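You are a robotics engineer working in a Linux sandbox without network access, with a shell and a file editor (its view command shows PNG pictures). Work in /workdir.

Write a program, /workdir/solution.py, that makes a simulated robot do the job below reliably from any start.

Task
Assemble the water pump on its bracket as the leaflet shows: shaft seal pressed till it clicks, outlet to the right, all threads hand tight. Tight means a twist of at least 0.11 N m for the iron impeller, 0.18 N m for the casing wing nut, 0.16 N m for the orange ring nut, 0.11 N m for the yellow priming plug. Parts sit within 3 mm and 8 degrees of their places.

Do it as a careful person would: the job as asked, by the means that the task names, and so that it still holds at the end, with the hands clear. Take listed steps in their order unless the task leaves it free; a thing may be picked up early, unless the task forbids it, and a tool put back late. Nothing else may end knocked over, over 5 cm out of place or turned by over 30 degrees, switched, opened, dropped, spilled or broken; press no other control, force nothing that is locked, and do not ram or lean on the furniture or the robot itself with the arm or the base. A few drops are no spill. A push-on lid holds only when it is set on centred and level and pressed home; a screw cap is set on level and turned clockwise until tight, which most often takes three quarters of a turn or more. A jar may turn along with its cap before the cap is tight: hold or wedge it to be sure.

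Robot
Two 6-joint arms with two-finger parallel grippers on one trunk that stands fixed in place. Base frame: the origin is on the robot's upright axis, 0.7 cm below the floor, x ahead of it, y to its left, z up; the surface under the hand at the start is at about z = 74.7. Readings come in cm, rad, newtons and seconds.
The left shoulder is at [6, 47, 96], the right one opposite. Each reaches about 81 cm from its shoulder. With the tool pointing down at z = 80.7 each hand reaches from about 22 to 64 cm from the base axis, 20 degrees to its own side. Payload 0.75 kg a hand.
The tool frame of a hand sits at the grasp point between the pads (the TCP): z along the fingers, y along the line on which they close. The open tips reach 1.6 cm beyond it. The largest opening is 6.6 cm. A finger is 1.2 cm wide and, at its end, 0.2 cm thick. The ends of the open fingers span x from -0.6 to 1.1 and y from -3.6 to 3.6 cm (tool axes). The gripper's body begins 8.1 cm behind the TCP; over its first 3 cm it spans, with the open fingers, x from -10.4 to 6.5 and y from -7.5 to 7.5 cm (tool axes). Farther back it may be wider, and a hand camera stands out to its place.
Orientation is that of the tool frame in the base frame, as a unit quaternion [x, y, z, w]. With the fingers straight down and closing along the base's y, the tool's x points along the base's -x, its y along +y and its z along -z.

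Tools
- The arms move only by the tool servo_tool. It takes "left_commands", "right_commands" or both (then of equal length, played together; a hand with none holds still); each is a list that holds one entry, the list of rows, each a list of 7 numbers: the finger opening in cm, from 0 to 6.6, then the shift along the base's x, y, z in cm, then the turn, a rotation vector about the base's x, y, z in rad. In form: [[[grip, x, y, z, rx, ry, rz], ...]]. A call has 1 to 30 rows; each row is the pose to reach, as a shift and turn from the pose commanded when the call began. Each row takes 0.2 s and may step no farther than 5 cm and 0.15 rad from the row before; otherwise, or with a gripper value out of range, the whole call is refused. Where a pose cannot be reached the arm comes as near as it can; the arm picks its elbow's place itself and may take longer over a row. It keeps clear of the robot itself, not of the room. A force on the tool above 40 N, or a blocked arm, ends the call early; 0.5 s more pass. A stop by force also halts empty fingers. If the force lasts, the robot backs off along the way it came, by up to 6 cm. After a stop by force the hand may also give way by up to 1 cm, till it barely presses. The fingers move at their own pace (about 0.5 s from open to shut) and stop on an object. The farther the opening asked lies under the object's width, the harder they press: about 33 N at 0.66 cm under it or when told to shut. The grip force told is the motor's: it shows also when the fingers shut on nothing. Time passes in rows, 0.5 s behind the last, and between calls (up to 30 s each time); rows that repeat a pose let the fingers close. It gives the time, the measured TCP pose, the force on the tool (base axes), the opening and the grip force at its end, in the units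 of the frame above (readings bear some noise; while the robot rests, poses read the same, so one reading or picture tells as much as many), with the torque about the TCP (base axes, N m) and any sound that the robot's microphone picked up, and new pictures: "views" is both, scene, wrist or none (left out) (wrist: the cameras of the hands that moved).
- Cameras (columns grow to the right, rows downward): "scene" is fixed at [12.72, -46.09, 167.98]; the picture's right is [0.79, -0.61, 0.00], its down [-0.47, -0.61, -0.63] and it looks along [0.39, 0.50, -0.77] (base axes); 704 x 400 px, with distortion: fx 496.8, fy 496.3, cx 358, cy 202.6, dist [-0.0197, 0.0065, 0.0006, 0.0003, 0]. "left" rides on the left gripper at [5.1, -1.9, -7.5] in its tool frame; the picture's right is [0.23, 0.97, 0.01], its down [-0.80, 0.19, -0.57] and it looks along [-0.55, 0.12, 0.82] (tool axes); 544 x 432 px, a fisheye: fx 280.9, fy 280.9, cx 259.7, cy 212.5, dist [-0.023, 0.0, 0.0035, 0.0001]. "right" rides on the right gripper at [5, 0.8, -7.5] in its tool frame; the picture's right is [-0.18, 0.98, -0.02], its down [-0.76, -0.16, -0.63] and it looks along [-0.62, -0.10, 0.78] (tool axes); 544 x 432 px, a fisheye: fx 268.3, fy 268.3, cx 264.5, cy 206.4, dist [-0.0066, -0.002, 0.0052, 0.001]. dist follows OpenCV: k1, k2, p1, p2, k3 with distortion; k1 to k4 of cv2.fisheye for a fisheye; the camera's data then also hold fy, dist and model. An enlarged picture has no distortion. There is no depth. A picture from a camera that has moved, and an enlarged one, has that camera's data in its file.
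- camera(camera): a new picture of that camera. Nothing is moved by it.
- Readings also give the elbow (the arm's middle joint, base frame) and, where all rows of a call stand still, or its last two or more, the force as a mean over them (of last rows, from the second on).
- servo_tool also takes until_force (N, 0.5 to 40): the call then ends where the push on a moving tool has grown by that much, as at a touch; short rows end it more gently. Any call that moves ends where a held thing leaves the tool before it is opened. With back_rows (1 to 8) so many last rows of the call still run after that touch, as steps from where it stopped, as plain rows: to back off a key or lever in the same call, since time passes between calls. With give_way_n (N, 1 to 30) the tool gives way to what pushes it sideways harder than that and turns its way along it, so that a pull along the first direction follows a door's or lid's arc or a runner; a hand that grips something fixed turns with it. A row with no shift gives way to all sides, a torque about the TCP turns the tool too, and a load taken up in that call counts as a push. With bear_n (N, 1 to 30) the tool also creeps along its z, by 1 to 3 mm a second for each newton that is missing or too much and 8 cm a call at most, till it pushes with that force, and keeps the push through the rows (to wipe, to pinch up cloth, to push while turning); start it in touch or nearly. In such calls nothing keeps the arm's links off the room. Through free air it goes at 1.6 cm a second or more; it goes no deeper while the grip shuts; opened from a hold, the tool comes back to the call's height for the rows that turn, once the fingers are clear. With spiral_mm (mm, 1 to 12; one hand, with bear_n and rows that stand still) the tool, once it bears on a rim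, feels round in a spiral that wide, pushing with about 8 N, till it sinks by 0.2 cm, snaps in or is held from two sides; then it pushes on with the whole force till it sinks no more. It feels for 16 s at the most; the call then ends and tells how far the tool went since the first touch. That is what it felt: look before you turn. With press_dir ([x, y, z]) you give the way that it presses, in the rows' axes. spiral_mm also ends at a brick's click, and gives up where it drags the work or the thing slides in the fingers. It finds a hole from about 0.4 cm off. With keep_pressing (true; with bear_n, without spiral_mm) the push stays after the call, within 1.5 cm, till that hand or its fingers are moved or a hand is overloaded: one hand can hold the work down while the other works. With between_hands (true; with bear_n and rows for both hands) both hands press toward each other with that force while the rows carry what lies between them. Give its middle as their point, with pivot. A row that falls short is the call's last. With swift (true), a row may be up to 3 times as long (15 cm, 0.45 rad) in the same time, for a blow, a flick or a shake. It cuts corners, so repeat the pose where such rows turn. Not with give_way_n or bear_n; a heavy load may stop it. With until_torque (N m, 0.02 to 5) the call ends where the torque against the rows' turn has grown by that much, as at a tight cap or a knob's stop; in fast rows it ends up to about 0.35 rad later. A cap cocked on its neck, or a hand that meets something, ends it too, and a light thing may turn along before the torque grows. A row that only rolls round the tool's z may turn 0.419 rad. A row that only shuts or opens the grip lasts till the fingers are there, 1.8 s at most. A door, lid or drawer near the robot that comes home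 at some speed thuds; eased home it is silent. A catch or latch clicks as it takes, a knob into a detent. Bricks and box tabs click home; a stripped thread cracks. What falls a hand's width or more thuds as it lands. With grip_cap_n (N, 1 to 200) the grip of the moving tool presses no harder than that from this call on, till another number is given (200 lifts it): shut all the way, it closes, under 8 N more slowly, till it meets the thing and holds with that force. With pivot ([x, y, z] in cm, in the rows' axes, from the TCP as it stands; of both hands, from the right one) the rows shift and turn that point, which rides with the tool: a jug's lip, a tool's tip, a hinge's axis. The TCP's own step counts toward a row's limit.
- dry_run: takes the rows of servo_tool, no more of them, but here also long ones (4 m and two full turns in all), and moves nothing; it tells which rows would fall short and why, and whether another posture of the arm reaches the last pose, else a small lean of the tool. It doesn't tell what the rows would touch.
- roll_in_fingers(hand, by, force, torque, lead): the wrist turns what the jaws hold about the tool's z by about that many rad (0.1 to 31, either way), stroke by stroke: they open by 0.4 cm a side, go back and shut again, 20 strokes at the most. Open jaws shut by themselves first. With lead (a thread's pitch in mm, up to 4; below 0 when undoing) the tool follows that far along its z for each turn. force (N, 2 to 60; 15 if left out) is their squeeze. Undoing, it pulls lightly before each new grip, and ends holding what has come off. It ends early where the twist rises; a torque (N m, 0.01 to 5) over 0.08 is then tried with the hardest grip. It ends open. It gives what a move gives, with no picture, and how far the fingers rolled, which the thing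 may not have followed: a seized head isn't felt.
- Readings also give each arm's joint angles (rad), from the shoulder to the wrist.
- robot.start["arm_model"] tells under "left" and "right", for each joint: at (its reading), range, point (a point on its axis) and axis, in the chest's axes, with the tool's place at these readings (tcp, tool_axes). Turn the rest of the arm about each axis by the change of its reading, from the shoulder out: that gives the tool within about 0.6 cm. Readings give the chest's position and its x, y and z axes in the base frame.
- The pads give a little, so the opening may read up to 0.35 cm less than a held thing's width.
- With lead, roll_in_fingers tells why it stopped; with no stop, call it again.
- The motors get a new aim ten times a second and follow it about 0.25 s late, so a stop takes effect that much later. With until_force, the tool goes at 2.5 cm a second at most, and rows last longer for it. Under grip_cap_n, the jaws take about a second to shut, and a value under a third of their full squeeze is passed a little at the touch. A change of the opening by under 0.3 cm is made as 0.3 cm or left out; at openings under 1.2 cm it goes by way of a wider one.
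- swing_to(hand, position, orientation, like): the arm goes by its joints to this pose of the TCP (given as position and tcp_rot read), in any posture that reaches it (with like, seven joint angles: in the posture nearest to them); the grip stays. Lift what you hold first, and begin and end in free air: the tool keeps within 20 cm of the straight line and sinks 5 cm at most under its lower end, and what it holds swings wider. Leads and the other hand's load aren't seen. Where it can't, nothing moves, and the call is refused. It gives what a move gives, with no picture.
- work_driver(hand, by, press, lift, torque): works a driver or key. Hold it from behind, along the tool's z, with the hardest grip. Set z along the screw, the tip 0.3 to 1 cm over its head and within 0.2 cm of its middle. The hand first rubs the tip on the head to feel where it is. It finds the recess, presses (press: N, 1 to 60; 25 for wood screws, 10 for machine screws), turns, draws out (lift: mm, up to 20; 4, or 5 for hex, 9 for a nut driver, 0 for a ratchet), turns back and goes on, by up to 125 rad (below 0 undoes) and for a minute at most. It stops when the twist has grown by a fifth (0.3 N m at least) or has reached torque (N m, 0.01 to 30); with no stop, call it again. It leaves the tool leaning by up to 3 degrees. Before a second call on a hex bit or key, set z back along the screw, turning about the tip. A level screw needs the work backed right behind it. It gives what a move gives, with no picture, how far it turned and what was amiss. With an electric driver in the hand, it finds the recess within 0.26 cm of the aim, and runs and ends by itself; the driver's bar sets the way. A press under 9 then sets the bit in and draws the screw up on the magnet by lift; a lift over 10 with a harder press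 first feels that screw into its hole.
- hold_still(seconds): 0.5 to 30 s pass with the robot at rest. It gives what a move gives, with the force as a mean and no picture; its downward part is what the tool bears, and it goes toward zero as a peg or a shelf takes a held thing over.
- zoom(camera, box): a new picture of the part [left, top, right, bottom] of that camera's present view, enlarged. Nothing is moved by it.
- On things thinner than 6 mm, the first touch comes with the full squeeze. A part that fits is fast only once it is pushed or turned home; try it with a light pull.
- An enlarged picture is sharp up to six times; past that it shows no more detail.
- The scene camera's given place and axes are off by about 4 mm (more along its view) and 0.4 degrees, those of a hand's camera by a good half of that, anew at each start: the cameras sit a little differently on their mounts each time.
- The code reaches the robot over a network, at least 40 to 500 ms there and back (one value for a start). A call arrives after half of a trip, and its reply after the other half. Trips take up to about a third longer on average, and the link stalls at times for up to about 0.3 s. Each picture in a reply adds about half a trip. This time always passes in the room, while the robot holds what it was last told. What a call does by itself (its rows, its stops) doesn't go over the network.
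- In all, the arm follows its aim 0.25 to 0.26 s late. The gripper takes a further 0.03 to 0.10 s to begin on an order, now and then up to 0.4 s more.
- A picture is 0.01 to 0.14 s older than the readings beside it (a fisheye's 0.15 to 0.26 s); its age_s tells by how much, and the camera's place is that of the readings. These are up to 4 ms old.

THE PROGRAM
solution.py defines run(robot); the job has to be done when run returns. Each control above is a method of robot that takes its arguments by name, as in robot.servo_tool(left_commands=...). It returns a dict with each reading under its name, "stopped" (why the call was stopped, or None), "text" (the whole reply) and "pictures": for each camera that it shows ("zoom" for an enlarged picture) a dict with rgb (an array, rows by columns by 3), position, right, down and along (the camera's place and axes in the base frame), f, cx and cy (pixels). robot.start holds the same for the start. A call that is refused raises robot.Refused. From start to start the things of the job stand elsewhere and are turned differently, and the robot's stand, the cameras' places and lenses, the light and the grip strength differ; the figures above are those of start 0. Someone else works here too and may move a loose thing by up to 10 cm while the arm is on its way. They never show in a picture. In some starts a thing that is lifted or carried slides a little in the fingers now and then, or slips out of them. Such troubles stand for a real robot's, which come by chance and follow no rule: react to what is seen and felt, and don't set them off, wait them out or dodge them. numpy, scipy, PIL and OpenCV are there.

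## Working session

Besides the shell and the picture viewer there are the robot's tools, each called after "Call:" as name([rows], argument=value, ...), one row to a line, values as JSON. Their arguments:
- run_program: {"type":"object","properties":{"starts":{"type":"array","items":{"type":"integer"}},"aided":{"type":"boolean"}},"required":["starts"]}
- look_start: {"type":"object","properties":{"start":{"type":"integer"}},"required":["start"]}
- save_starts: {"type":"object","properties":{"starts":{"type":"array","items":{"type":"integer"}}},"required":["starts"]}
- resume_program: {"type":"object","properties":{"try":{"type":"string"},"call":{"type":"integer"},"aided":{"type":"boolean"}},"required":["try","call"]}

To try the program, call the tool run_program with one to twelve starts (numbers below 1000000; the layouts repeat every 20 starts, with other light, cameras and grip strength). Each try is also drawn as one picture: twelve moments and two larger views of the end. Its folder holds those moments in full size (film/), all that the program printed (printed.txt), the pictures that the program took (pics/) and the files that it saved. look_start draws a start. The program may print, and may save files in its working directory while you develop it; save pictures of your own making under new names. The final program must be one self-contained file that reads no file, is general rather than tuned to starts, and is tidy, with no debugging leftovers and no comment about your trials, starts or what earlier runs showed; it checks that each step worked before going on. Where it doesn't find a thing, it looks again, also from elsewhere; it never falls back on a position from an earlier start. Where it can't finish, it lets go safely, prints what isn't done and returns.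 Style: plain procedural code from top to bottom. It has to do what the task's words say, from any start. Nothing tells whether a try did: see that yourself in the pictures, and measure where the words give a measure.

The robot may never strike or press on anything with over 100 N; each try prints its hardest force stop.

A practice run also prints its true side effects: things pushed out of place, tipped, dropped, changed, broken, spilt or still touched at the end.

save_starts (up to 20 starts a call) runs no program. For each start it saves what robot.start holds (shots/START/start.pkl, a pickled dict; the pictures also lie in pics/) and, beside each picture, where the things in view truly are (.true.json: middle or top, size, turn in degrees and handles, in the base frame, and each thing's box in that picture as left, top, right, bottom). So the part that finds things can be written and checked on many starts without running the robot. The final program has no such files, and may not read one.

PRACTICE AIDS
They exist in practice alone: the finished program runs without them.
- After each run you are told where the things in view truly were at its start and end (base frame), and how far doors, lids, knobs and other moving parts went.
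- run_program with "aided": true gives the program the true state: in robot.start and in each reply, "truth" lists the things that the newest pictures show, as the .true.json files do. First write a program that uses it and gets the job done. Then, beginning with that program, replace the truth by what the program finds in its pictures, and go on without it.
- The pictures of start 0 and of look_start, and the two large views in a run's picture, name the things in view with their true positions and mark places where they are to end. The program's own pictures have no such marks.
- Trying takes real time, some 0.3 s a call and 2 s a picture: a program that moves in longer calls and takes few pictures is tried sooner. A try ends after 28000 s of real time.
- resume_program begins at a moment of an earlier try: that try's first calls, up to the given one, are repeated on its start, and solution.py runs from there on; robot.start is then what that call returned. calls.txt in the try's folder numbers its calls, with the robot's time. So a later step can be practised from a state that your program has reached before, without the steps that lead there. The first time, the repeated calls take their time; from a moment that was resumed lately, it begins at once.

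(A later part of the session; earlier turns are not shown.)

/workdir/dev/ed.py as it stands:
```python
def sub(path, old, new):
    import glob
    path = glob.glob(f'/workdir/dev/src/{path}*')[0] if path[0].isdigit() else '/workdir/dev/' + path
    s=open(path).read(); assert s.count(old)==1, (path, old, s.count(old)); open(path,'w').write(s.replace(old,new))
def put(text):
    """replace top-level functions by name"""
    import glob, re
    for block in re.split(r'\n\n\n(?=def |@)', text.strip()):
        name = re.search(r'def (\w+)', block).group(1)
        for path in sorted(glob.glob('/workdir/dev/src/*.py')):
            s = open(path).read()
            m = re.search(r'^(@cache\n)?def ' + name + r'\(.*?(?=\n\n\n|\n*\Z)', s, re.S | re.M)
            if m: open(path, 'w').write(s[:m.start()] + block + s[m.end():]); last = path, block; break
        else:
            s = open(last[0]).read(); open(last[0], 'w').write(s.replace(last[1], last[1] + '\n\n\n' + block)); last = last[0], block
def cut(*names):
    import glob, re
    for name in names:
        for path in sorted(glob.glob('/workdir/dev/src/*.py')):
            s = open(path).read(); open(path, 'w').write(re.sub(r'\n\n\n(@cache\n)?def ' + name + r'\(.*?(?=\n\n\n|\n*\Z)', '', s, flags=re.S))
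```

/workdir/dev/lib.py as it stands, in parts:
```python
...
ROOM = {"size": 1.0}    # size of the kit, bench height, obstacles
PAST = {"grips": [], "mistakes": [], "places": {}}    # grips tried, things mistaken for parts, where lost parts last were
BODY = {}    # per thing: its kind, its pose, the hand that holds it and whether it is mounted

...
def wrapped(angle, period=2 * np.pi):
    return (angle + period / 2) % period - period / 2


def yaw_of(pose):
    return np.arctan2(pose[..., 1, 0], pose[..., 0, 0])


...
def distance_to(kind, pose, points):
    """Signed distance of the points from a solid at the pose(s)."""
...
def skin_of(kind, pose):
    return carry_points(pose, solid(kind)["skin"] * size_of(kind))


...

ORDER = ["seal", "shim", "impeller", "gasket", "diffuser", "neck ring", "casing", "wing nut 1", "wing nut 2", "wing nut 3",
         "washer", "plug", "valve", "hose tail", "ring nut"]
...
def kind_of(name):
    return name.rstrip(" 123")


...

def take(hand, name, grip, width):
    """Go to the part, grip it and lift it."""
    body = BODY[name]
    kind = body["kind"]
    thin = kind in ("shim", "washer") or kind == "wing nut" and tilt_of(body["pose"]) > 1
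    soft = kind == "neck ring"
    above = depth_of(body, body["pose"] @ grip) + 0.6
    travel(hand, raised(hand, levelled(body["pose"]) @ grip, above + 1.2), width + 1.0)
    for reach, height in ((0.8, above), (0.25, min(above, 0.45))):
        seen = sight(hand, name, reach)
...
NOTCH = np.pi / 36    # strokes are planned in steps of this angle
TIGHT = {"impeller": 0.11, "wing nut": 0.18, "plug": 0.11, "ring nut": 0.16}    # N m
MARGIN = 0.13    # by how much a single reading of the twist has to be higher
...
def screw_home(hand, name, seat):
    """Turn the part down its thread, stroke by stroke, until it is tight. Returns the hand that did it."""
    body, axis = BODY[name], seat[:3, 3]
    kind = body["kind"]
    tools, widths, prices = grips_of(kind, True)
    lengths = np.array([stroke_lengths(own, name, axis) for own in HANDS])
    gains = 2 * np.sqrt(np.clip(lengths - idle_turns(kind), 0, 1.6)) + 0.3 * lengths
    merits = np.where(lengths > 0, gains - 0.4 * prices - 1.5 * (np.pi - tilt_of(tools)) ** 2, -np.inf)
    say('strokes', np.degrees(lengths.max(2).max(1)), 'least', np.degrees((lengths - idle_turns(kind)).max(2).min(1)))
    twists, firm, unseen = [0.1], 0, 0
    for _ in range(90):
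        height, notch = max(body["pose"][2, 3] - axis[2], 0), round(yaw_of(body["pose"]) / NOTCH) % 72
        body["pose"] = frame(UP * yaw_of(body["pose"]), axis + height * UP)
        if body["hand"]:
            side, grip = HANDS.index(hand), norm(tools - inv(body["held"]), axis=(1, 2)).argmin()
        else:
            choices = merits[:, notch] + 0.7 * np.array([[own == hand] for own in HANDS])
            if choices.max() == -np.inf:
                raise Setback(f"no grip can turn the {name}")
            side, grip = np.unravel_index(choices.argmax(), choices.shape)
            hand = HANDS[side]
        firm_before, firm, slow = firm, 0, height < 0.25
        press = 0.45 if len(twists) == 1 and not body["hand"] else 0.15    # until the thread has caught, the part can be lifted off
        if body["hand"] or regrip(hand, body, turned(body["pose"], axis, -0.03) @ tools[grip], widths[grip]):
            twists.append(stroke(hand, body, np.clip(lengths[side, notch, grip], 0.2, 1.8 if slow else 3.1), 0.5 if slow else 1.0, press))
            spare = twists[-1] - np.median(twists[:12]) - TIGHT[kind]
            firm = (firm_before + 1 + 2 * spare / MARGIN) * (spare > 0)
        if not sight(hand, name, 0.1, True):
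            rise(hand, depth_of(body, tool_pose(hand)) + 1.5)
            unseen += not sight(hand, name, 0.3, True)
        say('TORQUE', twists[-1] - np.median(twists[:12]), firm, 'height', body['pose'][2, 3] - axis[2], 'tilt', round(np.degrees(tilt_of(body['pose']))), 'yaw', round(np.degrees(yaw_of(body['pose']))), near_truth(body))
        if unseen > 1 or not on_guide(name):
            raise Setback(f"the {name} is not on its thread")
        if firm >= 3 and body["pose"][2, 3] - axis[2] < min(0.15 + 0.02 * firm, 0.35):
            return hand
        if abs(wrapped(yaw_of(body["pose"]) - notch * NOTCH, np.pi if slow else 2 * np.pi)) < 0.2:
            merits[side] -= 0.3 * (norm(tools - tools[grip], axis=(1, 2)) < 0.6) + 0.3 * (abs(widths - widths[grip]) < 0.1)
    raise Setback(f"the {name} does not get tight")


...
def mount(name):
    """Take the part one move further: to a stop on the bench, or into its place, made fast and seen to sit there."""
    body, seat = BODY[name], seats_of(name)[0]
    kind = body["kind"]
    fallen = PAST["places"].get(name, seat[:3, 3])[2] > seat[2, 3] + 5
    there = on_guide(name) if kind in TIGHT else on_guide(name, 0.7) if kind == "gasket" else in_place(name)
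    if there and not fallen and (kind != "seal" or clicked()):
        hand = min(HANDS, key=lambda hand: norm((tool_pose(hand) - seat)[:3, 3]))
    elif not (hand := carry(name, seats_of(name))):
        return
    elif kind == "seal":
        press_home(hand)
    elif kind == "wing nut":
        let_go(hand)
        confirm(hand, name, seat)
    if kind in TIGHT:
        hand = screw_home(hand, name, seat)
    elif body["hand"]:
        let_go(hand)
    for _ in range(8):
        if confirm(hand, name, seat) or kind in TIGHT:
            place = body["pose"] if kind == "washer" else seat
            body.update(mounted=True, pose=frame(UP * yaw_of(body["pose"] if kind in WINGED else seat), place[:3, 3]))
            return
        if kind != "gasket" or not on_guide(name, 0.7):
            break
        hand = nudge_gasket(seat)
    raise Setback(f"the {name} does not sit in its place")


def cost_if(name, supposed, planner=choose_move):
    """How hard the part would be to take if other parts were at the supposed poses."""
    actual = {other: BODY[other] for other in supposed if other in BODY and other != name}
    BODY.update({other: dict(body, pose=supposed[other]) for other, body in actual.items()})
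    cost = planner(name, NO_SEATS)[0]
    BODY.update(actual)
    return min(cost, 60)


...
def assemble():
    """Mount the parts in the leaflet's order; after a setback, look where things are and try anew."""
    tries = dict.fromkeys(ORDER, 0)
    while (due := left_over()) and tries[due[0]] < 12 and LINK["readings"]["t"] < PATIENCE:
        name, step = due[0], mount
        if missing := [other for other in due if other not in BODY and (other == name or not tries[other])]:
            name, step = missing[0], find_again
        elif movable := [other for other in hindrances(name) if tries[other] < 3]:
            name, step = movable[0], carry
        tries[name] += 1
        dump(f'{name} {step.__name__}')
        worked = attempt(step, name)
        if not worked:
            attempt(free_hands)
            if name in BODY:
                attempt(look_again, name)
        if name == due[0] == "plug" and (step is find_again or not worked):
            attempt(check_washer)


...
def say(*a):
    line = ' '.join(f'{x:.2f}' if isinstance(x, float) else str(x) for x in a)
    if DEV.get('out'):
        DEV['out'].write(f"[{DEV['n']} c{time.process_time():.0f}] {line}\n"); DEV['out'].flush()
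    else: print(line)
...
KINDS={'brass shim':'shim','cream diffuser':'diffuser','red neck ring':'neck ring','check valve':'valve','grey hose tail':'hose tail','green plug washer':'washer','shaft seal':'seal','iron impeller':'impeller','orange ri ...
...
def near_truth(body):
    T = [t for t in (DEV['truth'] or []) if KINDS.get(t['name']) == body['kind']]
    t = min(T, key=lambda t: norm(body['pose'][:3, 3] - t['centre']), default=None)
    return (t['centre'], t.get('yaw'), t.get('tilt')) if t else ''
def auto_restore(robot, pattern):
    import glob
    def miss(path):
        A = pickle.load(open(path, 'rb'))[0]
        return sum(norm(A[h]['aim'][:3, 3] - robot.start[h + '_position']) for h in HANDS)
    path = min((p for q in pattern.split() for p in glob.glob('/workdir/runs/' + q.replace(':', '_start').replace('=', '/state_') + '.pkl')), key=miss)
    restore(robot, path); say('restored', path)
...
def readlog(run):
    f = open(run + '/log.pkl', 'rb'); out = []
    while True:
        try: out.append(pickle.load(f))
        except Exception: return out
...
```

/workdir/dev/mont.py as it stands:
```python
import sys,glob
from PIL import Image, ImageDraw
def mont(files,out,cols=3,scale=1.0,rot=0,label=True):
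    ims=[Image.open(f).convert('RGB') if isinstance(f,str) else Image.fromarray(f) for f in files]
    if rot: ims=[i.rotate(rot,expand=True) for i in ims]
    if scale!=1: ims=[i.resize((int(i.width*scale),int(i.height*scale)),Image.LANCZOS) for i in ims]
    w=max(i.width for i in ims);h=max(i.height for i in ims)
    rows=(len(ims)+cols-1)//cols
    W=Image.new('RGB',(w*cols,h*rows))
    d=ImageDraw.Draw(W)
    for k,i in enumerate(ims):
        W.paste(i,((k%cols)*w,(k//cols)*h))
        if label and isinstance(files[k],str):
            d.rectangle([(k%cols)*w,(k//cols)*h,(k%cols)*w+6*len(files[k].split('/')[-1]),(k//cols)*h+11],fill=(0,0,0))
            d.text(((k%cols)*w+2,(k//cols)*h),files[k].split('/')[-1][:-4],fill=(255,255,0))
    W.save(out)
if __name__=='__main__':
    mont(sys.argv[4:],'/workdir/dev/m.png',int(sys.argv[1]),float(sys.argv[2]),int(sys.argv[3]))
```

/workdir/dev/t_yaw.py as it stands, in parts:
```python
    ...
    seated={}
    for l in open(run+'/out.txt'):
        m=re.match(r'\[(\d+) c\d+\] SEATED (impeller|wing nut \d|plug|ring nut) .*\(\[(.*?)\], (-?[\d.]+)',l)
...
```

```bash
cd /workdir/dev; cat > t_yaw2.py <<'E'
from lib import *
import re
for run in sorted(sum((glob.glob('/workdir/runs/'+r.replace(':','_start')) for r in sys.argv[1:]),[])):
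    seated={}; ev=[]
    for l in open(run+'/out.txt'):
        m=re.match(r'\[(\d+) c\d+\] SEATED (wing nut \d) .*\(\[(.*?)\], (-?[\d.]+)',l)
        if m: seated[m[2]]=(int(m[1]),np.array(eval(m[3])),float(m[4]))
        m=re.match(r'\[(\d+) c\d+\] STATE (.*)',l)
        if m: ev.append((int(m[1]),m[2]))
    last={k:0 for k in seated}; n1=seated['wing nut 1'][0]
    ev=[e for e in ev if e[0]>=n1]
    for n,_,_,r in readlog(run)[1:]:
        for t in r.get('truth') or []:
            for name,(n0,c,y) in seated.items():
                if n>=n0 and KINDS.get(t['name'])==kind_of(name) and norm(c-t['centre'])<1:
                    d=(t['yaw']-y+180)%360-180
                    if d!=last[name]: ev.append((n,f"{name[-1]}:{d:.0f}")); last[name]=d
    print(run[-12:],*[f'{n}={t}' for n,t in sorted(ev)],sep='  ')
E
python3 t_yaw2.py 029:260 029:265 029:268 029:277 028:258; ./lg 029:265 'twist|TORQUE|SEATED|!!|STATE' 560-1270 200 | grep -B9 "SEATED wing" | cut -c1-190 | head -90
```

```text
028_start258  1028=wing nut 2 mount  1136=1:1  1145=1:2  1147=1:3  1153=1:4  1161=1:6  1169=1:8  1170=1:9  1177=1:12  1185=1:13  1186=1:16  1187=1:17  1195=1:20  1197=1:21  1203=1:22  1204=1:23  1224=wing nut 3 mount  1378=2:1  1383=washer mount  1431=plug mount  1465=plug mount  1582=valve mount  1632=hose tail mount  1695=ring nut mount  1728=ring nut mount  1797=2:2  1804=2:1  1813=2:2  1966=1:24  2024=ring nut mount
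029_start260  960=wing nut 2 mount  1310=1:1  1311=1:0  1368=1:2  1369=1:3  1378=1:5  1390=1:6  1391=1:7  1402=1:8  1403=1:11  1416=1:12  1417=1:14  1430=1:17  1447=1:18  1469=wing nut 3 mount  1717=washer mount  1746=1:19  1752=plug mount  1784=plug mount  1917=valve mount  1954=hose tail mount  2007=ring nut mount
029_start265  898=wing nut 2 mount  1011=1:1  1020=1:2  1030=1:4  1031=1:5  1039=1:9  1040=1:10  1050=1:15  1051=1:16  1059=1:21  1073=wing nut 3 mount  1251=washer mount  1289=plug mount  1323=1:22  1323=3:1  1436=valve mount  1486=hose tail mount  1533=ring nut mount
029_start268  970=wing nut 2 mount  1311=1:1  1333=1:3  1343=1:4  1352=1:5  1353=1:6  1362=1:8  1371=1:9  1377=1:11  1388=1:13  1398=1:14  1399=1:16  1423=1:19  1443=1:20  1444=1:21  1460=1:22  1488=wing nut 3 mount  1693=2:1  1694=2:2  1715=washer mount  1789=1:23  1791=plug mount  1801=plug find_again  1826=plug mount  1957=2:3  1969=valve mount  2007=hose tail mount  2054=ring nut mount
029_start277  1400=wing nut 2 mount  1568=1:1  1580=1:2  1587=1:3  1588=1:4  1599=1:3  1608=1:6  1644=1:5  1673=wing nut 3 mount  1703=wing nut 3 mount  1855=2:2  1866=2:4  1867=1:6  1867=2:6  1868=2:8  1875=2:11  1876=2:12  1904=washer mount  1939=3:1  1956=plug mount  2092=1:7  2136=valve mount  2179=2:13  2183=hose tail mount  2225=ring nut mount
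== 029_start265
588 SEATED diffuser [.2 -.8 0 -.3 -.5 .9] ([48.7, -8.3, 78.8], 96.0, 0)
588 STATE neck ring mount
626 SEATED neck ring [.1 -.1 0 -.1 -.6 -.5] ([48.8, -8.4, 79.8], None, None)
626 STATE casing mount
691 SEATED casing [0 0 0 -.4 -.5 0 ] ([48.9, -9.5, 79.9], -84.0, 0)
691 STATE wing nut 1 mount
738 SEATED wing nut 1 [0 -1. 0 .3 .3 4.9] ([48.2, -2.7, 82.0], -100.0, 0)
--
869 TORQUE .19 1.08 height .04 tilt 1 yaw 12 ([48.2, -2.7, 81.5], -168.0, 0)
876 twist right 103 lean 17 err [-.2 -.6 .8 2.6 .4 1.6] Fz 5.30 Mz .23 gap 2.66 1.08
878 TORQUE -.10 -.00 height .07 tilt 7 yaw -2 ([48.2, -2.7, 81.5], -176.0, 0)
882 !! (right hand): the torque grew by the amount asked
883 twist right 103 lean 11 err [-.6 .3 83.5 -3.9 -3.1 1.1] Fz 1.90 Mz .13 gap 1.08 1.08
885 TORQUE .17 .00 height .06 tilt 1 yaw -17 ([48.2, -2.7, 81.5], 163.0, 0)
893 !! (right hand): the torque grew by the amount asked
894 twist right 103 lean 20 err [-.9 .3 80.1 -4.7 -2.6 .6] Fz -10.80 Mz .37 gap 1.08 1.12
896 TORQUE .41 4.46 height -.05 tilt 1 yaw -34 ([48.2, -2.7, 81.5], 146.0, 0)
898 SEATED wing nut 1 [-.5 .1 0 .7 -.8 .7] ([48.2, -2.7, 81.5], 146.0, 0)
898 STATE wing nut 2 mount
946 SEATED wing nut 2 [.5 .1 0 .6 -.1 5. ] ([53.9, -10.5, 82.0], 95.0, 0)
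--
1040 twist right 103 lean 11 err [-.7 .1 .3 .6 0 .4] Fz -1.40 Mz .04 gap 2.66 2.66
1042 TORQUE -.03 -.00 height .09 tilt 0 yaw -91 ([53.9, -10.5, 81.6], -92.0, 0)
1051 twist right 103 lean 11 err [-.4 -.1 .3 .4 .1 1.4] Fz .70 Mz .09 gap 1.08 1.08
1053 TORQUE .02 -.00 height .08 tilt 1 yaw 163 ([53.9, -10.5, 81.6], 163.0, 0)
1060 twist right 103 lean 11 err [-1.1 .4 2.1 -.1 .3 -.5] Fz -1.10 Mz .33 gap 2.55 2.42
1062 TORQUE .27 2.31 height .05 tilt 0 yaw 53 ([53.9, -10.5, 81.6], 53.0, 0)
1068 !! (right hand): the torque grew by the amount asked
1069 twist right 103 lean 11 err [-2.4 .5 59.8 1. .2 .5] Fz -8.60 Mz .37 gap 1.29 1.12
1071 TORQUE .43 7.23 height -.03 tilt 1 yaw 30 ([53.9, -10.5, 81.6], 19.0, 0)
1073 SEATED wing nut 2 [-4.9 4.6 0 -.2 0 -.5] ([53.9, -10.5, 81.6], 19.0, 0)
1073 STATE wing nut 3 mount
1119 SEATED wing nut 3 [.4 -.1 0 -.3 .3 6.3] ([44.3, -11.6, 82.0], 37.0, 0)
--
1216 twist right 103 lean 0 err [-1. 0 .9 1. -.2 2.7] Fz -6.00 Mz .05 gap .98 .98
1218 TORQUE .00 -.00 height .15 tilt 1 yaw -176 ([44.3, -11.6, 81.6], -176.0, 0)
1227 twist right 103 lean 0 err [0 .1 .6 -.2 -.1 1.4] Fz 9.00 Mz .09 gap 1.01 1.01
1229 TORQUE .04 -.00 height .10 tilt 1 yaw 83 ([44.3, -11.6, 81.6], 82.0, 0)
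1237 twist right 103 lean 0 err [-.2 -.1 2.4 -.5 .4 2.1] Fz -8.50 Mz .29 gap 1.05 1.05
1239 TORQUE .24 1.92 height .02 tilt 1 yaw 2 ([44.3, -11.6, 81.6], -11.0, 0)
1246 !! (right hand): the torque grew by the amount asked
1247 twist right 103 lean 0 err [-.7 0 18.1 -1.7 -.9 1.8] Fz -12.80 Mz .60 gap 1.08 1.08
1249 TORQUE .68 10.62 height .08 tilt 1 yaw -84 ([44.3, -11.6, 81.5], -72.0, 0)
1251 SEATED wing nut 3 [-8.8 .6 0 .1 .5 -.8] ([44.3, -11.6, 81.5], -72.0, 0)
```

```bash
cd /workdir/dev; cat > t_med.py <<'E'
import re,glob,sys,numpy as np
M={}
for run in sorted(glob.glob(f'/workdir/runs/02[89]_start*')):
    rows=[]
    for l in open(run+'/out.txt'):
        if '] twist' in l: rows.append(float(l.split('Mz')[1].split()[0]))
        if '] STATE' in l: rows=[]
        if '] SEATED' in l and rows:
            M.setdefault(l.split('SEATED')[1].split('[')[0].strip()[:4],[]).append((round(float(np.median(([.1]+rows)[:12])),2),len(rows))); rows=[]
for k,v in M.items(): print(k,sorted(v)[:3],sorted(v)[-8:])
E
python3 t_med.py
cat > p1.py <<'E'
from ed import *
sub('10', '''PAST = {"grips": [], "mistakes": [], "places": {}}    # grips tried, things mistaken for parts, where lost parts last were
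''', '''# grips tried, things mistaken for parts, where lost parts last were, and threads that may have eased
PAST = {"grips": [], "mistakes": [], "places": {}, "eased": set()}
''')
sub('50', '''twists[-1] - np.median(twists[:12]) - TIGHT[kind]''', '''twists[-1] - min(np.median(twists[:12]), MARGIN) - TIGHT[kind]''')
sub('60', '''    take(hand, name, grip, width)
''', '''    if name == "gasket" and distance_to("impeller", BODY["impeller"]["pose"], skin_of(name, BODY[name]["pose"])).min() < 1.3:
        PAST["eased"].add("impeller")
    take(hand, name, grip, width)
    PAST["places"].pop(name, None)
''')
sub('60', '''        hand = screw_home(hand, name, seat)
''', '''        hand = screw_home(hand, name, seat)
        PAST["eased"].update(("wing nut 1", "wing nut 2") * (name == "wing nut 3"))
''')
sub('60', '''def cost_if(''', '''def tighten_again(name):
    """Go over a thread that later work may have eased."""
    PAST["eased"].remove(name)
    BODY[name]["mounted"] = False
    mount(name)


def cost_if(''')
sub('60', '''        if missing := [''', '''        if PAST["eased"] and name in ("diffuser", "washer"):
            name, step = min(PAST["eased"]), tighten_again
        elif missing := [''')
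E
python3 p1.py
cat > e13.py <<'E'
def experiment(robot):
    auto_restore(robot, '029:265=1251')
    for name in ['wing nut 1','wing nut 2','wing nut 3','wing nut 1']:
        PAST['eased'].add(name)
        step(tighten_again, name)
        say('YAWS', [near_truth(BODY[f'wing nut {k}']) for k in (1,2,3)])
E
./b e13
```

```text
impe [(0.05, 11), (0.05, 11), (0.07, 12)] [(0.09, 24), (0.1, 15), (0.11, 19), (0.12, 14), (0.14, 17), (0.15, 19), (0.17, 18), (0.18, 18)]
wing [(0.04, 14), (0.04, 14), (0.04, 15)] [(0.14, 20), (0.14, 20), (0.14, 46), (0.15, 19), (0.15, 20), (0.15, 34), (0.15, 38), (0.19, 25)]
plug [(0.04, 9), (0.05, 10), (0.06, 9)] [(0.08, 9), (0.08, 9), (0.08, 10), (0.08, 14), (0.12, 2), (0.13, 11), (0.14, 12), (0.16, 19)]
ring [(0.08, 8), (0.08, 9), (0.09, 7)] [(0.12, 10), (0.12, 11), (0.14, 10), (0.15, 12), (0.16, 13), (0.17, 13), (0.2, 12), (0.21, 12)]
```

Call:
resume_program(try="029_start265", call=1251, aided=true)

```text
start 265: the program ran to its end; ended at 2333 s after 187 calls; force stops 3, the hardest at 40 N; side effects: none; picture: runs/033_start265/film.png
truly, at the start (base frame, cm): brass shim middle [51.7, -24.3, 74.2], turned -88.0 degrees; cream diffuser middle [33.6, 28.3, 75.6], turned 178.0 degrees; red neck ring middle [63.8, -12.7, 73.5]; large casing gasket middle [60.0, -26.7, 75.1], turned -84.0 degrees; blue pump casing middle [45.9, 5.1, 76.5], turned -42.0 degrees; check valve middle [37.2, -11.4, 74.3], turned -145.0 degrees; grey hose tail middle [43.9, 20.4, 75.3], turned 86.0 degrees; green plug washer middle [48.5, -33.9, 74.2], turned -98.0 degrees; shaft seal middle [68.7, -41.8, 73.8], turned -81.0 degrees; iron impeller middle [60.8, 27.9, 74.5], turned -176.0 degrees; casing wing nut middle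 [29.8, -13.1, 73.9], turned -50.0 degrees; casing wing nut middle [68.9, -29.7, 73.9], turned 66.0 degrees; casing wing nut middle [46.2, -26.0, 74.9], turned 15.0 degrees; orange ring nut middle [36.9, -3.5, 74.2], turned 85.0 degrees; yellow priming plug middle [58.8, -17.0, 74.3], turned 77.0 degrees; yellow tee spanner middle [52.9, -47.6, 78.4], turned 6.0 degrees
truly, at the end (base frame, cm): brass shim middle [48.8, -8.3, 77.6], turned -67.0 degrees; cream diffuser middle [48.8, -8.3, 78.8], turned 96.0 degrees; red neck ring middle [48.8, -8.4, 79.8]; large casing gasket middle [48.8, -8.3, 76.5], turned -152.0 degrees; blue pump casing middle [48.9, -9.5, 79.9], turned -84.0 degrees; check valve middle [37.2, -11.4, 74.3], turned -145.0 degrees; grey hose tail middle [43.9, 20.4, 75.3], turned 86.0 degrees; green plug washer middle [48.5, -33.9, 74.2], turned -98.0 degrees; iron impeller middle [48.8, -8.3, 78.9], turned -111.0 degrees; casing wing nut middle [48.2, -2.7, 81.5], turned 143.0 degrees; casing wing nut middle [53.9, -10.5, 81.5], turned -8.0 degrees; casing wing nut middle [44.3, -11.6, 81.5], turned -73.0 degrees; orange ring nut middle [36.9, -3.5, 74.2], turned 85.0 degrees; yellow priming plug middle [58.8, -17.0, 74.3], turned 77.0 degrees; rubber grommet middle [34.8, 49.3, 74.9], turned -115.0 degrees; rubber grommet middle [37.7, 52.3, 75.0], turned -82.0 degrees
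real 2710 cpu 46 pics 20 mem 259
```

```bash
cd /workdir/dev; ./lg '033:265' '.' '' 190 | head -70
```

```text
== 033_start265
1251 restored /workdir/runs/029_start265/state_1251.pkl
1251 STATE wing nut 1 tighten_again
1251 strokes [115. 145.] least [0 95.]
1261 regrip [.16 .58 .59] [.56 .18 .59] 2.66 2.69
1262 !! (right hand): the torque grew by the amount asked
1263 twist right 95 lean 17 err [-.7 -1.2 8.1 9.3 -.3 8.3] Fz -8.00 Mz .43 gap 2.66 .28
1265 TORQUE -.05 -.00 height .01 tilt 0 yaw 178 ([48.2, -2.7, 81.6], 178.0, 0)
1276 regrip [-.33 .23 .34] [.78 .36 .54] 2.55 2.69
1277 !! (right hand): the torque grew by the amount asked
1278 twist right 103 lean 17 err [-.7 -.8 100.1 -.6 -.1 1.3] Fz -7.00 Mz .51 gap 2.55 2.59
1280 TORQUE .54 6.54 height .06 tilt 1 yaw 177 ([48.2, -2.7, 81.6], 177.0, 0)
1282 SEATED wing nut 1 [-.3 -.2 0 .1 .2 1. ] ([48.2, -2.7, 81.6], 177.0, 0)
1282 YAWS [([48.2, -2.7, 81.6], 177.0, 0), ([53.9, -10.5, 81.6], 19.0, 0), ([44.3, -11.6, 81.5], -72.0, 0)]
1282 STATE wing nut 2 tighten_again
1282 strokes [-5. 155.] least [-5. 120]
1288 regrip [-.5 -.73 -1.2 ] [.54 -.61 -.2 ] 2.62 2.74
1290 twist right 103 lean 11 err [-1. -1.1 3.5 3.3 1. 10.1] Fz 6.20 Mz .57 gap 2.62 .70
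1291 !! right hand (row 1: the arm can't take that pose from this posture; short by 
1292 TORQUE -.05 -.00 height .00 tilt 1 yaw -162 ([53.9, -10.5, 81.6], 18.0, 0)
1299 regrip [.93 -.55 -.74] [.94 -.65 -.74] 2.66 2.74
1301 twist right 103 lean 17 err [-.8 -1.3 2.5 4.3 .9 7.7] Fz 2.30 Mz .52 gap 2.66 .53
1302 !! right hand (row 1: the arm can't take that pose from this posture; short by 
1303 sight wing nut 2 [-4.86 4.37 -89.2 -1.02 -1.01 -.88] -.12
1303 TORQUE .00 -.00 height -.08 tilt 6 yaw 8 ([53.9, -10.5, 81.6], 15.0, 0)
1310 regrip [-.26 .73 1.18] [.3 .82 .98] 2.66 2.74
1312 twist right 103 lean 11 err [-.7 -1. 2.9 2.4 1. 6.8] Fz 2.00 Mz .56 gap 2.66 .73
1313 !! right hand (row 1: the arm can't take that pose from this posture; short by 
1314 TORQUE .00 -.00 height .04 tilt 0 yaw -161 ([53.9, -10.5, 81.6], 18.0, 0)
1318 regrip [-.29 -.12 .06] [.65 .24 .76] 2.66 2.74
1320 twist right 103 lean 17 err [-.8 -1.1 3.3 2. 1.1 7.7] Fz 4.10 Mz .54 gap 2.66 .59
1321 !! right hand (row 1: the arm can't take that pose from this posture; short by 
1322 TORQUE .00 -.00 height .03 tilt 1 yaw 24 ([53.9, -10.5, 81.6], 23.0, 0)
1326 regrip [-.66 .3 .71] [-.64 .58 .72] 1.12 1.20
1327 !! (right hand): the torque grew by the amount asked
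1328 twist right 103 lean 10 err [-2.3 -.5 59.2 2.1 -.2 2.6] Fz -10.10 Mz .53 gap 1.12 1.12
1330 TORQUE .66 8.38 height -.01 tilt 1 yaw 4 ([53.9, -10.5, 81.5], -8.0, 0)
1332 SEATED wing nut 2 [-9.6 5.6 0 -1.1 -.4 1. ] ([53.9, -10.5, 81.5], -8.0, 0)
1332 YAWS [([48.2, -2.7, 81.6], 177.0, 0), ([53.9, -10.5, 81.5], -8.0, 0), ([44.3, -11.6, 81.5], -72.0, 0)]
1332 STATE wing nut 3 tighten_again
1332 strokes [75. 180] least [-5. 180]
1340 regrip [-1.05 -.51 -1.17] [.53 -.69 -.57] 1.05 1.15
1341 !! (right hand): the torque grew by the amount asked
1342 twist right 103 lean 0 err [-.4 0 90.9 -2.6 5.6 5.4] Fz -12.50 Mz .48 gap 1.05 1.05
1344 TORQUE .26 5.62 height .12 tilt 1 yaw -72 ([44.3, -11.6, 81.5], -73.0, 0)
1346 SEATED wing nut 3 [-.4 .2 0 -.1 .1 2. ] ([44.3, -11.6, 81.5], -73.0, 0)
1346 YAWS [([48.2, -2.7, 81.6], 177.0, 0), ([53.9, -10.5, 81.5], -8.0, 0), ([44.3, -11.6, 81.5], -73.0, 0)]
1346 STATE wing nut 1 tighten_again
1346 strokes [115. 145.] least [0 95.]
1354 regrip [-.53 .09 -.3 ] [.63 .19 .09] 2.55 2.69
1356 twist right 103 lean 17 err [.2 -1.6 1.4 8.5 1.3 8.4] Fz 3.20 Mz .32 gap 2.55 .17
1358 TORQUE -.05 -.00 height -.01 tilt 0 yaw 9 ([48.2, -2.7, 81.6], -171.0, 0)
1367 regrip [.69 .46 1.59] [.78 .24 1.79] 2.66 2.69
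1368 !! (right hand): F 40 N 
1368 twist right 103 lean 17 err [1.3 -.8 63.8 4.7 4.6 3.4] Fz -3.80 Mz -.41 gap 2.66 1.44
1370 TORQUE -.00 -.00 height .06 tilt 0 yaw 22 ([48.2, -2.7, 81.6], -158.0, 0)
1377 regrip [.32 .12 1.1 ] [.49 .28 1.4 ] 2.66 2.74
1379 twist right 103 lean 17 err [-1.6 -.8 3. 2.9 1.2 7.5] Fz 4.40 Mz .47 gap 2.66 .53
1381 TORQUE .00 -.00 height .02 tilt 8 yaw -166 ([48.2, -2.7, 81.6], -158.0, 0)
1387 regrip [-.19 -.42 .02] [.8 .07 .13] 2.66 2.69
1389 !! (right hand): the held thing left the tool
1389 twist right 103 lean 23 err [.3 -.9 3. 2.6 4. 11.2] Fz 1.10 Mz -.15 gap 2.66 .00
1391 TORQUE -.00 -.00 height .00 tilt 0 yaw 31 ([48.2, -2.7, 81.6], -149.0, 0)
1398 regrip [.47 .02 1.24] [5.33 .15 4.56] 1.36 2.50
1399 !! (right hand): the held thing left the tool
1399 twist right 103 lean 15 err [.4 -.3 35.2 -5.3 9.3 3.4] Fz -.20 Mz .00 gap 1.36 .00
1401 TORQUE .00 -.00 height .07 tilt 0 yaw -7 ([48.2, -2.7, 81.5], 173.0, 0)
1412 regrip [.84 .03 2.4 ] [.99 -.22 2.3 ] 2.34 2.50
1413 !! (right hand): F 40 N 
1413 twist right 103 lean 23 err [-.7 -1.5 73.6 .3 4.7 -.3] Fz .20 Mz -.13 gap 2.34 2.59
```

```bash
cd /workdir/dev; ./lg '033:265' '.' '1413-1500' 190; cat > p1.py <<'E'
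from ed import *
sub('50', '''    twists, firm, unseen = [0.1], 0, 0
''', '''    twists, firm, unseen, was_down = [0.1], 0, 0, body["pose"][2, 3] < axis[2] + 0.2
''')
sub('50', '''        press = 0.45 if len(twists) == 1 and not body["hand"] else 0.15    # until the thread has caught, the part can be lifted off
''', '''        press = 0.15 if len(twists) > 1 or was_down or body["hand"] else 0.45    # until its thread has caught, a part can be lifted off
        most, pace = (0.22, 0.3) if was_down and len(twists) < 5 else (1.8, 0.5) if slow else (3.1, 1.0)
''')
sub('50', '''0.2, 1.8 if slow else 3.1), 0.5 if slow else 1.0, press))''', '''0.2, most), pace, press))''')
sub('50', '''min(np.median(twists[:12]), MARGIN)''', '''min(np.median(twists[:12]), 0.1 if was_down else 0.2)''')
sub('50', '''        if abs(wrapped(yaw_of(body["pose"]) - notch * NOTCH, np.pi if slow else 2 * np.pi)) < 0.2:''',
'''        if not firm and abs(wrapped(yaw_of(body["pose"]) - notch * NOTCH, np.pi if slow else 2 * np.pi)) < 0.2:''')
E
python3 p1.py; ./b e13
```

```text
== 033_start265
1413 !! (right hand): F 40 N 
1413 twist right 103 lean 23 err [-.7 -1.5 73.6 .3 4.7 -.3] Fz .20 Mz -.13 gap 2.34 2.59
1415 TORQUE -.13 -.00 height .12 tilt 0 yaw -20 ([48.2, -2.7, 81.5], 161.0, 0)
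1422 regrip [-.04 -.4 -1.11] [5.19 -3.26 .61] 1.50 2.16
1423 !! (right hand): the held thing left the tool
1423 twist right 103 lean 17 err [.2 -.8 85.8 -5.9 9.7 8.4] Fz .90 Mz .11 gap 1.50 .00
1425 TORQUE .00 -.00 height .13 tilt 0 yaw -22 ([48.2, -2.7, 81.5], 158.0, 0)
1432 regrip [.51 -.59 -1.38] [1.18 .51 -.66] 1.01 1.20
1433 !! (right hand): the torque grew by the amount asked
1434 twist right 103 lean 20 err [-3.3 -1. 76.2 -5.5 -2.3 3.2] Fz -10.60 Mz .73 gap 1.01 1.12
1436 TORQUE .86 11.46 height .05 tilt 0 yaw -37 ([48.2, -2.7, 81.5], 143.0, 0)
1438 SEATED wing nut 1 [-.1 .2 0 0 -.3 1. ] ([48.2, -2.7, 81.5], 143.0, 0)
1438 YAWS [([48.2, -2.7, 81.5], 143.0, 0), ([53.9, -10.5, 81.5], -8.0, 0), ([44.3, -11.6, 81.5], -73.0, 0)]
```

Call:
resume_program(try="029_start265", call=1251, aided=true)

```text
start 265: the program ran to its end; ended at 2154 s after 96 calls; force stops 0; side effects: none; picture: runs/034_start265/film.png
truly, at the start (base frame, cm): brass shim middle [51.7, -24.3, 74.2], turned -88.0 degrees; cream diffuser middle [33.6, 28.3, 75.6], turned 178.0 degrees; red neck ring middle [63.8, -12.7, 73.5]; large casing gasket middle [60.0, -26.7, 75.1], turned -84.0 degrees; blue pump casing middle [45.9, 5.1, 76.5], turned -42.0 degrees; check valve middle [37.2, -11.4, 74.3], turned -145.0 degrees; grey hose tail middle [43.9, 20.4, 75.3], turned 86.0 degrees; green plug washer middle [48.5, -33.9, 74.2], turned -98.0 degrees; shaft seal middle [68.7, -41.8, 73.8], turned -81.0 degrees; iron impeller middle [60.8, 27.9, 74.5], turned -176.0 degrees; casing wing nut middle [29.8, -13.1, 73.9], turned -50.0 degrees; casing wing nut middle [68.9, -29.7, 73.9], turned 66.0 degrees; casing wing nut middle [46.2, -26.0, 74.9], turned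 15.0 degrees; orange ring nut middle [36.9, -3.5, 74.2], turned 85.0 degrees; yellow priming plug middle [58.8, -17.0, 74.3], turned 77.0 degrees; yellow tee spanner middle [52.9, -47.6, 78.4], turned 6.0 degrees
truly, at the end (base frame, cm): cream diffuser middle [48.8, -8.3, 78.8], turned 96.0 degrees; red neck ring middle [48.8, -8.4, 79.8]; large casing gasket middle [48.8, -8.3, 76.5], turned -152.0 degrees; blue pump casing middle [48.9, -9.5, 79.9], turned -84.0 degrees; check valve middle [37.2, -11.4, 74.3], turned -145.0 degrees; grey hose tail middle [43.9, 20.4, 75.3], turned 86.0 degrees; green plug washer middle [48.5, -33.9, 74.2], turned -98.0 degrees; iron impeller middle [48.8, -8.3, 78.9], turned -111.0 degrees; casing wing nut middle [48.2, -2.7, 81.5], turned 164.0 degrees; casing wing nut middle [53.9, -10.5, 81.6], turned 18.0 degrees; casing wing nut middle [44.3, -11.6, 81.5], turned -73.0 degrees; orange ring nut middle [36.9, -3.5, 74.2], turned 85.0 degrees; yellow priming plug middle [58.8, -17.0, 74.3], turned 77.0 degrees; rubber grommet middle [34.8, 49.3, 74.9], turned -115.0 degrees; rubber grommet middle [37.7, 52.3, 75.0], turned -82.0 degrees; rubber grommet middle [33.9, 57.2, 74.9], turned -97.0 degrees
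real 308 cpu 43 pics 14 mem 264
```

```bash
cd /workdir/dev; ./lg '034:265' '.' '' 190 | head -70
```

```text
== 034_start265
1251 restored /workdir/runs/029_start265/state_1251.pkl
1251 STATE wing nut 1 tighten_again
1251 strokes [115. 145.] least [0 95.]
1261 regrip [.19 -.26 -.51] [.22 -.59 -.61] 2.66 2.69
1262 twist right 13 lean 17 err [.2 -.4 1.1 .2 1.1 2.1] Fz -6.30 Mz .15 gap 2.66 2.62
1264 TORQUE .02 -.00 height .09 tilt 0 yaw -13 ([48.2, -2.7, 81.5], 167.0, 0)
1267 regrip [-.26 -.22 -1.42] [.33 .23 -1.22] 2.55 2.69
1268 twist right 13 lean 17 err [-.1 -.7 2.1 -.6 -1.1 3.2] Fz -3.40 Mz .38 gap 2.55 2.66
1270 TORQUE .23 2.54 height .11 tilt 0 yaw -14 ([48.2, -2.7, 81.5], 166.0, 0)
1275 regrip [.85 .26 .12] [.65 .26 .32] 2.55 2.69
1276 twist right 13 lean 17 err [-.4 -.6 2.2 -.7 -.4 1.4] Fz -4.10 Mz .34 gap 2.55 2.66
1278 TORQUE .10 4.46 height .11 tilt 0 yaw -15 ([48.2, -2.7, 81.5], 165.0, 0)
1280 SEATED wing nut 1 [-.1 .2 0 -.1 .1 1. ] ([48.2, -2.7, 81.5], 165.0, 0)
1280 YAWS [([48.2, -2.7, 81.5], 165.0, 0), ([53.9, -10.5, 81.6], 19.0, 0), ([44.3, -11.6, 81.5], -72.0, 0)]
1280 STATE wing nut 2 tighten_again
1280 strokes [-5. 155.] least [-5. 120]
1286 regrip [-.86 -.52 .7 ] [.82 -.43 3.49] 2.62 2.74
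1287 twist right 13 lean 11 err [-.2 .1 .3 -.5 .1 -1.4] Fz -5.80 Mz -.06 gap 2.62 2.52
1289 TORQUE -.08 -.00 height .12 tilt 0 yaw 19 ([53.9, -10.5, 81.6], 19.0, 0)
1294 regrip [.98 .78 .71] [.51 .33 1.5 ] 2.66 2.74
1295 twist right 13 lean 17 err [-.1 -.5 .9 -.8 .9 .3] Fz -5.60 Mz .24 gap 2.66 2.62
1297 TORQUE .14 .00 height .12 tilt 1 yaw 20 ([53.9, -10.5, 81.6], 19.0, 0)
1301 regrip [.88 -.71 -.52] [.67 .42 -.02] 1.05 1.20
1302 twist right 13 lean 10 err [-.8 -.4 2.7 -1.1 .2 2.3] Fz -5.40 Mz .42 gap 1.05 1.08
1304 TORQUE .25 3.15 height .01 tilt 6 yaw 10 ([53.9, -10.5, 81.6], 18.0, 0)
1306 SEATED wing nut 2 [-11. 8.4 0 -1.4 -.9 1.3] ([53.9, -10.5, 81.6], 18.0, 0)
1306 YAWS [([48.2, -2.7, 81.5], 166.0, 0), ([53.9, -10.5, 81.6], 18.0, 0), ([44.3, -11.6, 81.5], -72.0, 0)]
1306 STATE wing nut 3 tighten_again
1306 strokes [75. 180] least [-5. 180]
1314 regrip [.53 -.53 -1.08] [.46 -.35 .12] 1.05 1.15
1315 twist right 13 lean 0 err [0 0 2.4 -.4 .8 1.5] Fz 5.30 Mz .30 gap 1.05 1.05
1317 TORQUE .10 1.31 height .16 tilt 1 yaw -72 ([44.3, -11.6, 81.5], -72.0, 0)
1320 regrip [-.11 -.49 -.98] [.35 -.4 .02] 1.01 1.15
1321 !! (right hand): the torque grew by the amount asked
1322 twist right 13 lean 0 err [-.4 -.2 3.4 -.5 -.2 2.2] Fz -9.80 Mz .24 gap 1.01 1.01
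1324 sight wing nut 3 [.37 .13 -20.3 .12 .35 -.64] -.15
1324 TORQUE .07 3.69 height .09 tilt 0 yaw -102 ([44.3, -11.6, 81.5], -73.0, 0)
1326 sight wing nut 3 [-1.11 .53 43.33 -.11 -.35 .88] -.14
1326 SEATED wing nut 3 [-1.1 -.2 0 0 0 1.8] ([44.3, -11.6, 81.5], -73.0, 0)
1326 YAWS [([48.2, -2.7, 81.5], 166.0, 0), ([53.9, -10.5, 81.6], 18.0, 0), ([44.3, -11.6, 81.5], -73.0, 0)]
1326 STATE wing nut 1 tighten_again
1326 strokes [115. 145.] least [0 95.]
1333 regrip [.28 .78 -.65] [.37 .66 -.45] 2.55 2.69
1334 twist right 13 lean 17 err [.2 -.5 1.7 -.3 1.5 1.8] Fz -3.80 Mz .38 gap 2.55 2.66
1336 TORQUE .14 2.54 height .10 tilt 0 yaw -16 ([48.2, -2.7, 81.5], 165.0, 0)
1342 regrip [-.83 -.12 .69] [.48 -.39 .99] 2.55 2.69
1343 twist right 13 lean 17 err [-.1 -.4 2. -.4 .2 1.1] Fz -5.00 Mz .33 gap 2.55 2.66
1345 TORQUE .00 4.31 height .11 tilt 0 yaw -16 ([48.2, -2.7, 81.5], 164.0, 0)
1347 SEATED wing nut 1 [.1 .2 0 -.1 .1 1. ] ([48.2, -2.7, 81.5], 164.0, 0)
1347 YAWS [([48.2, -2.7, 81.5], 164.0, 0), ([53.9, -10.5, 81.6], 18.0, 0), ([44.3, -11.6, 81.5], -73.0, 0)]
```

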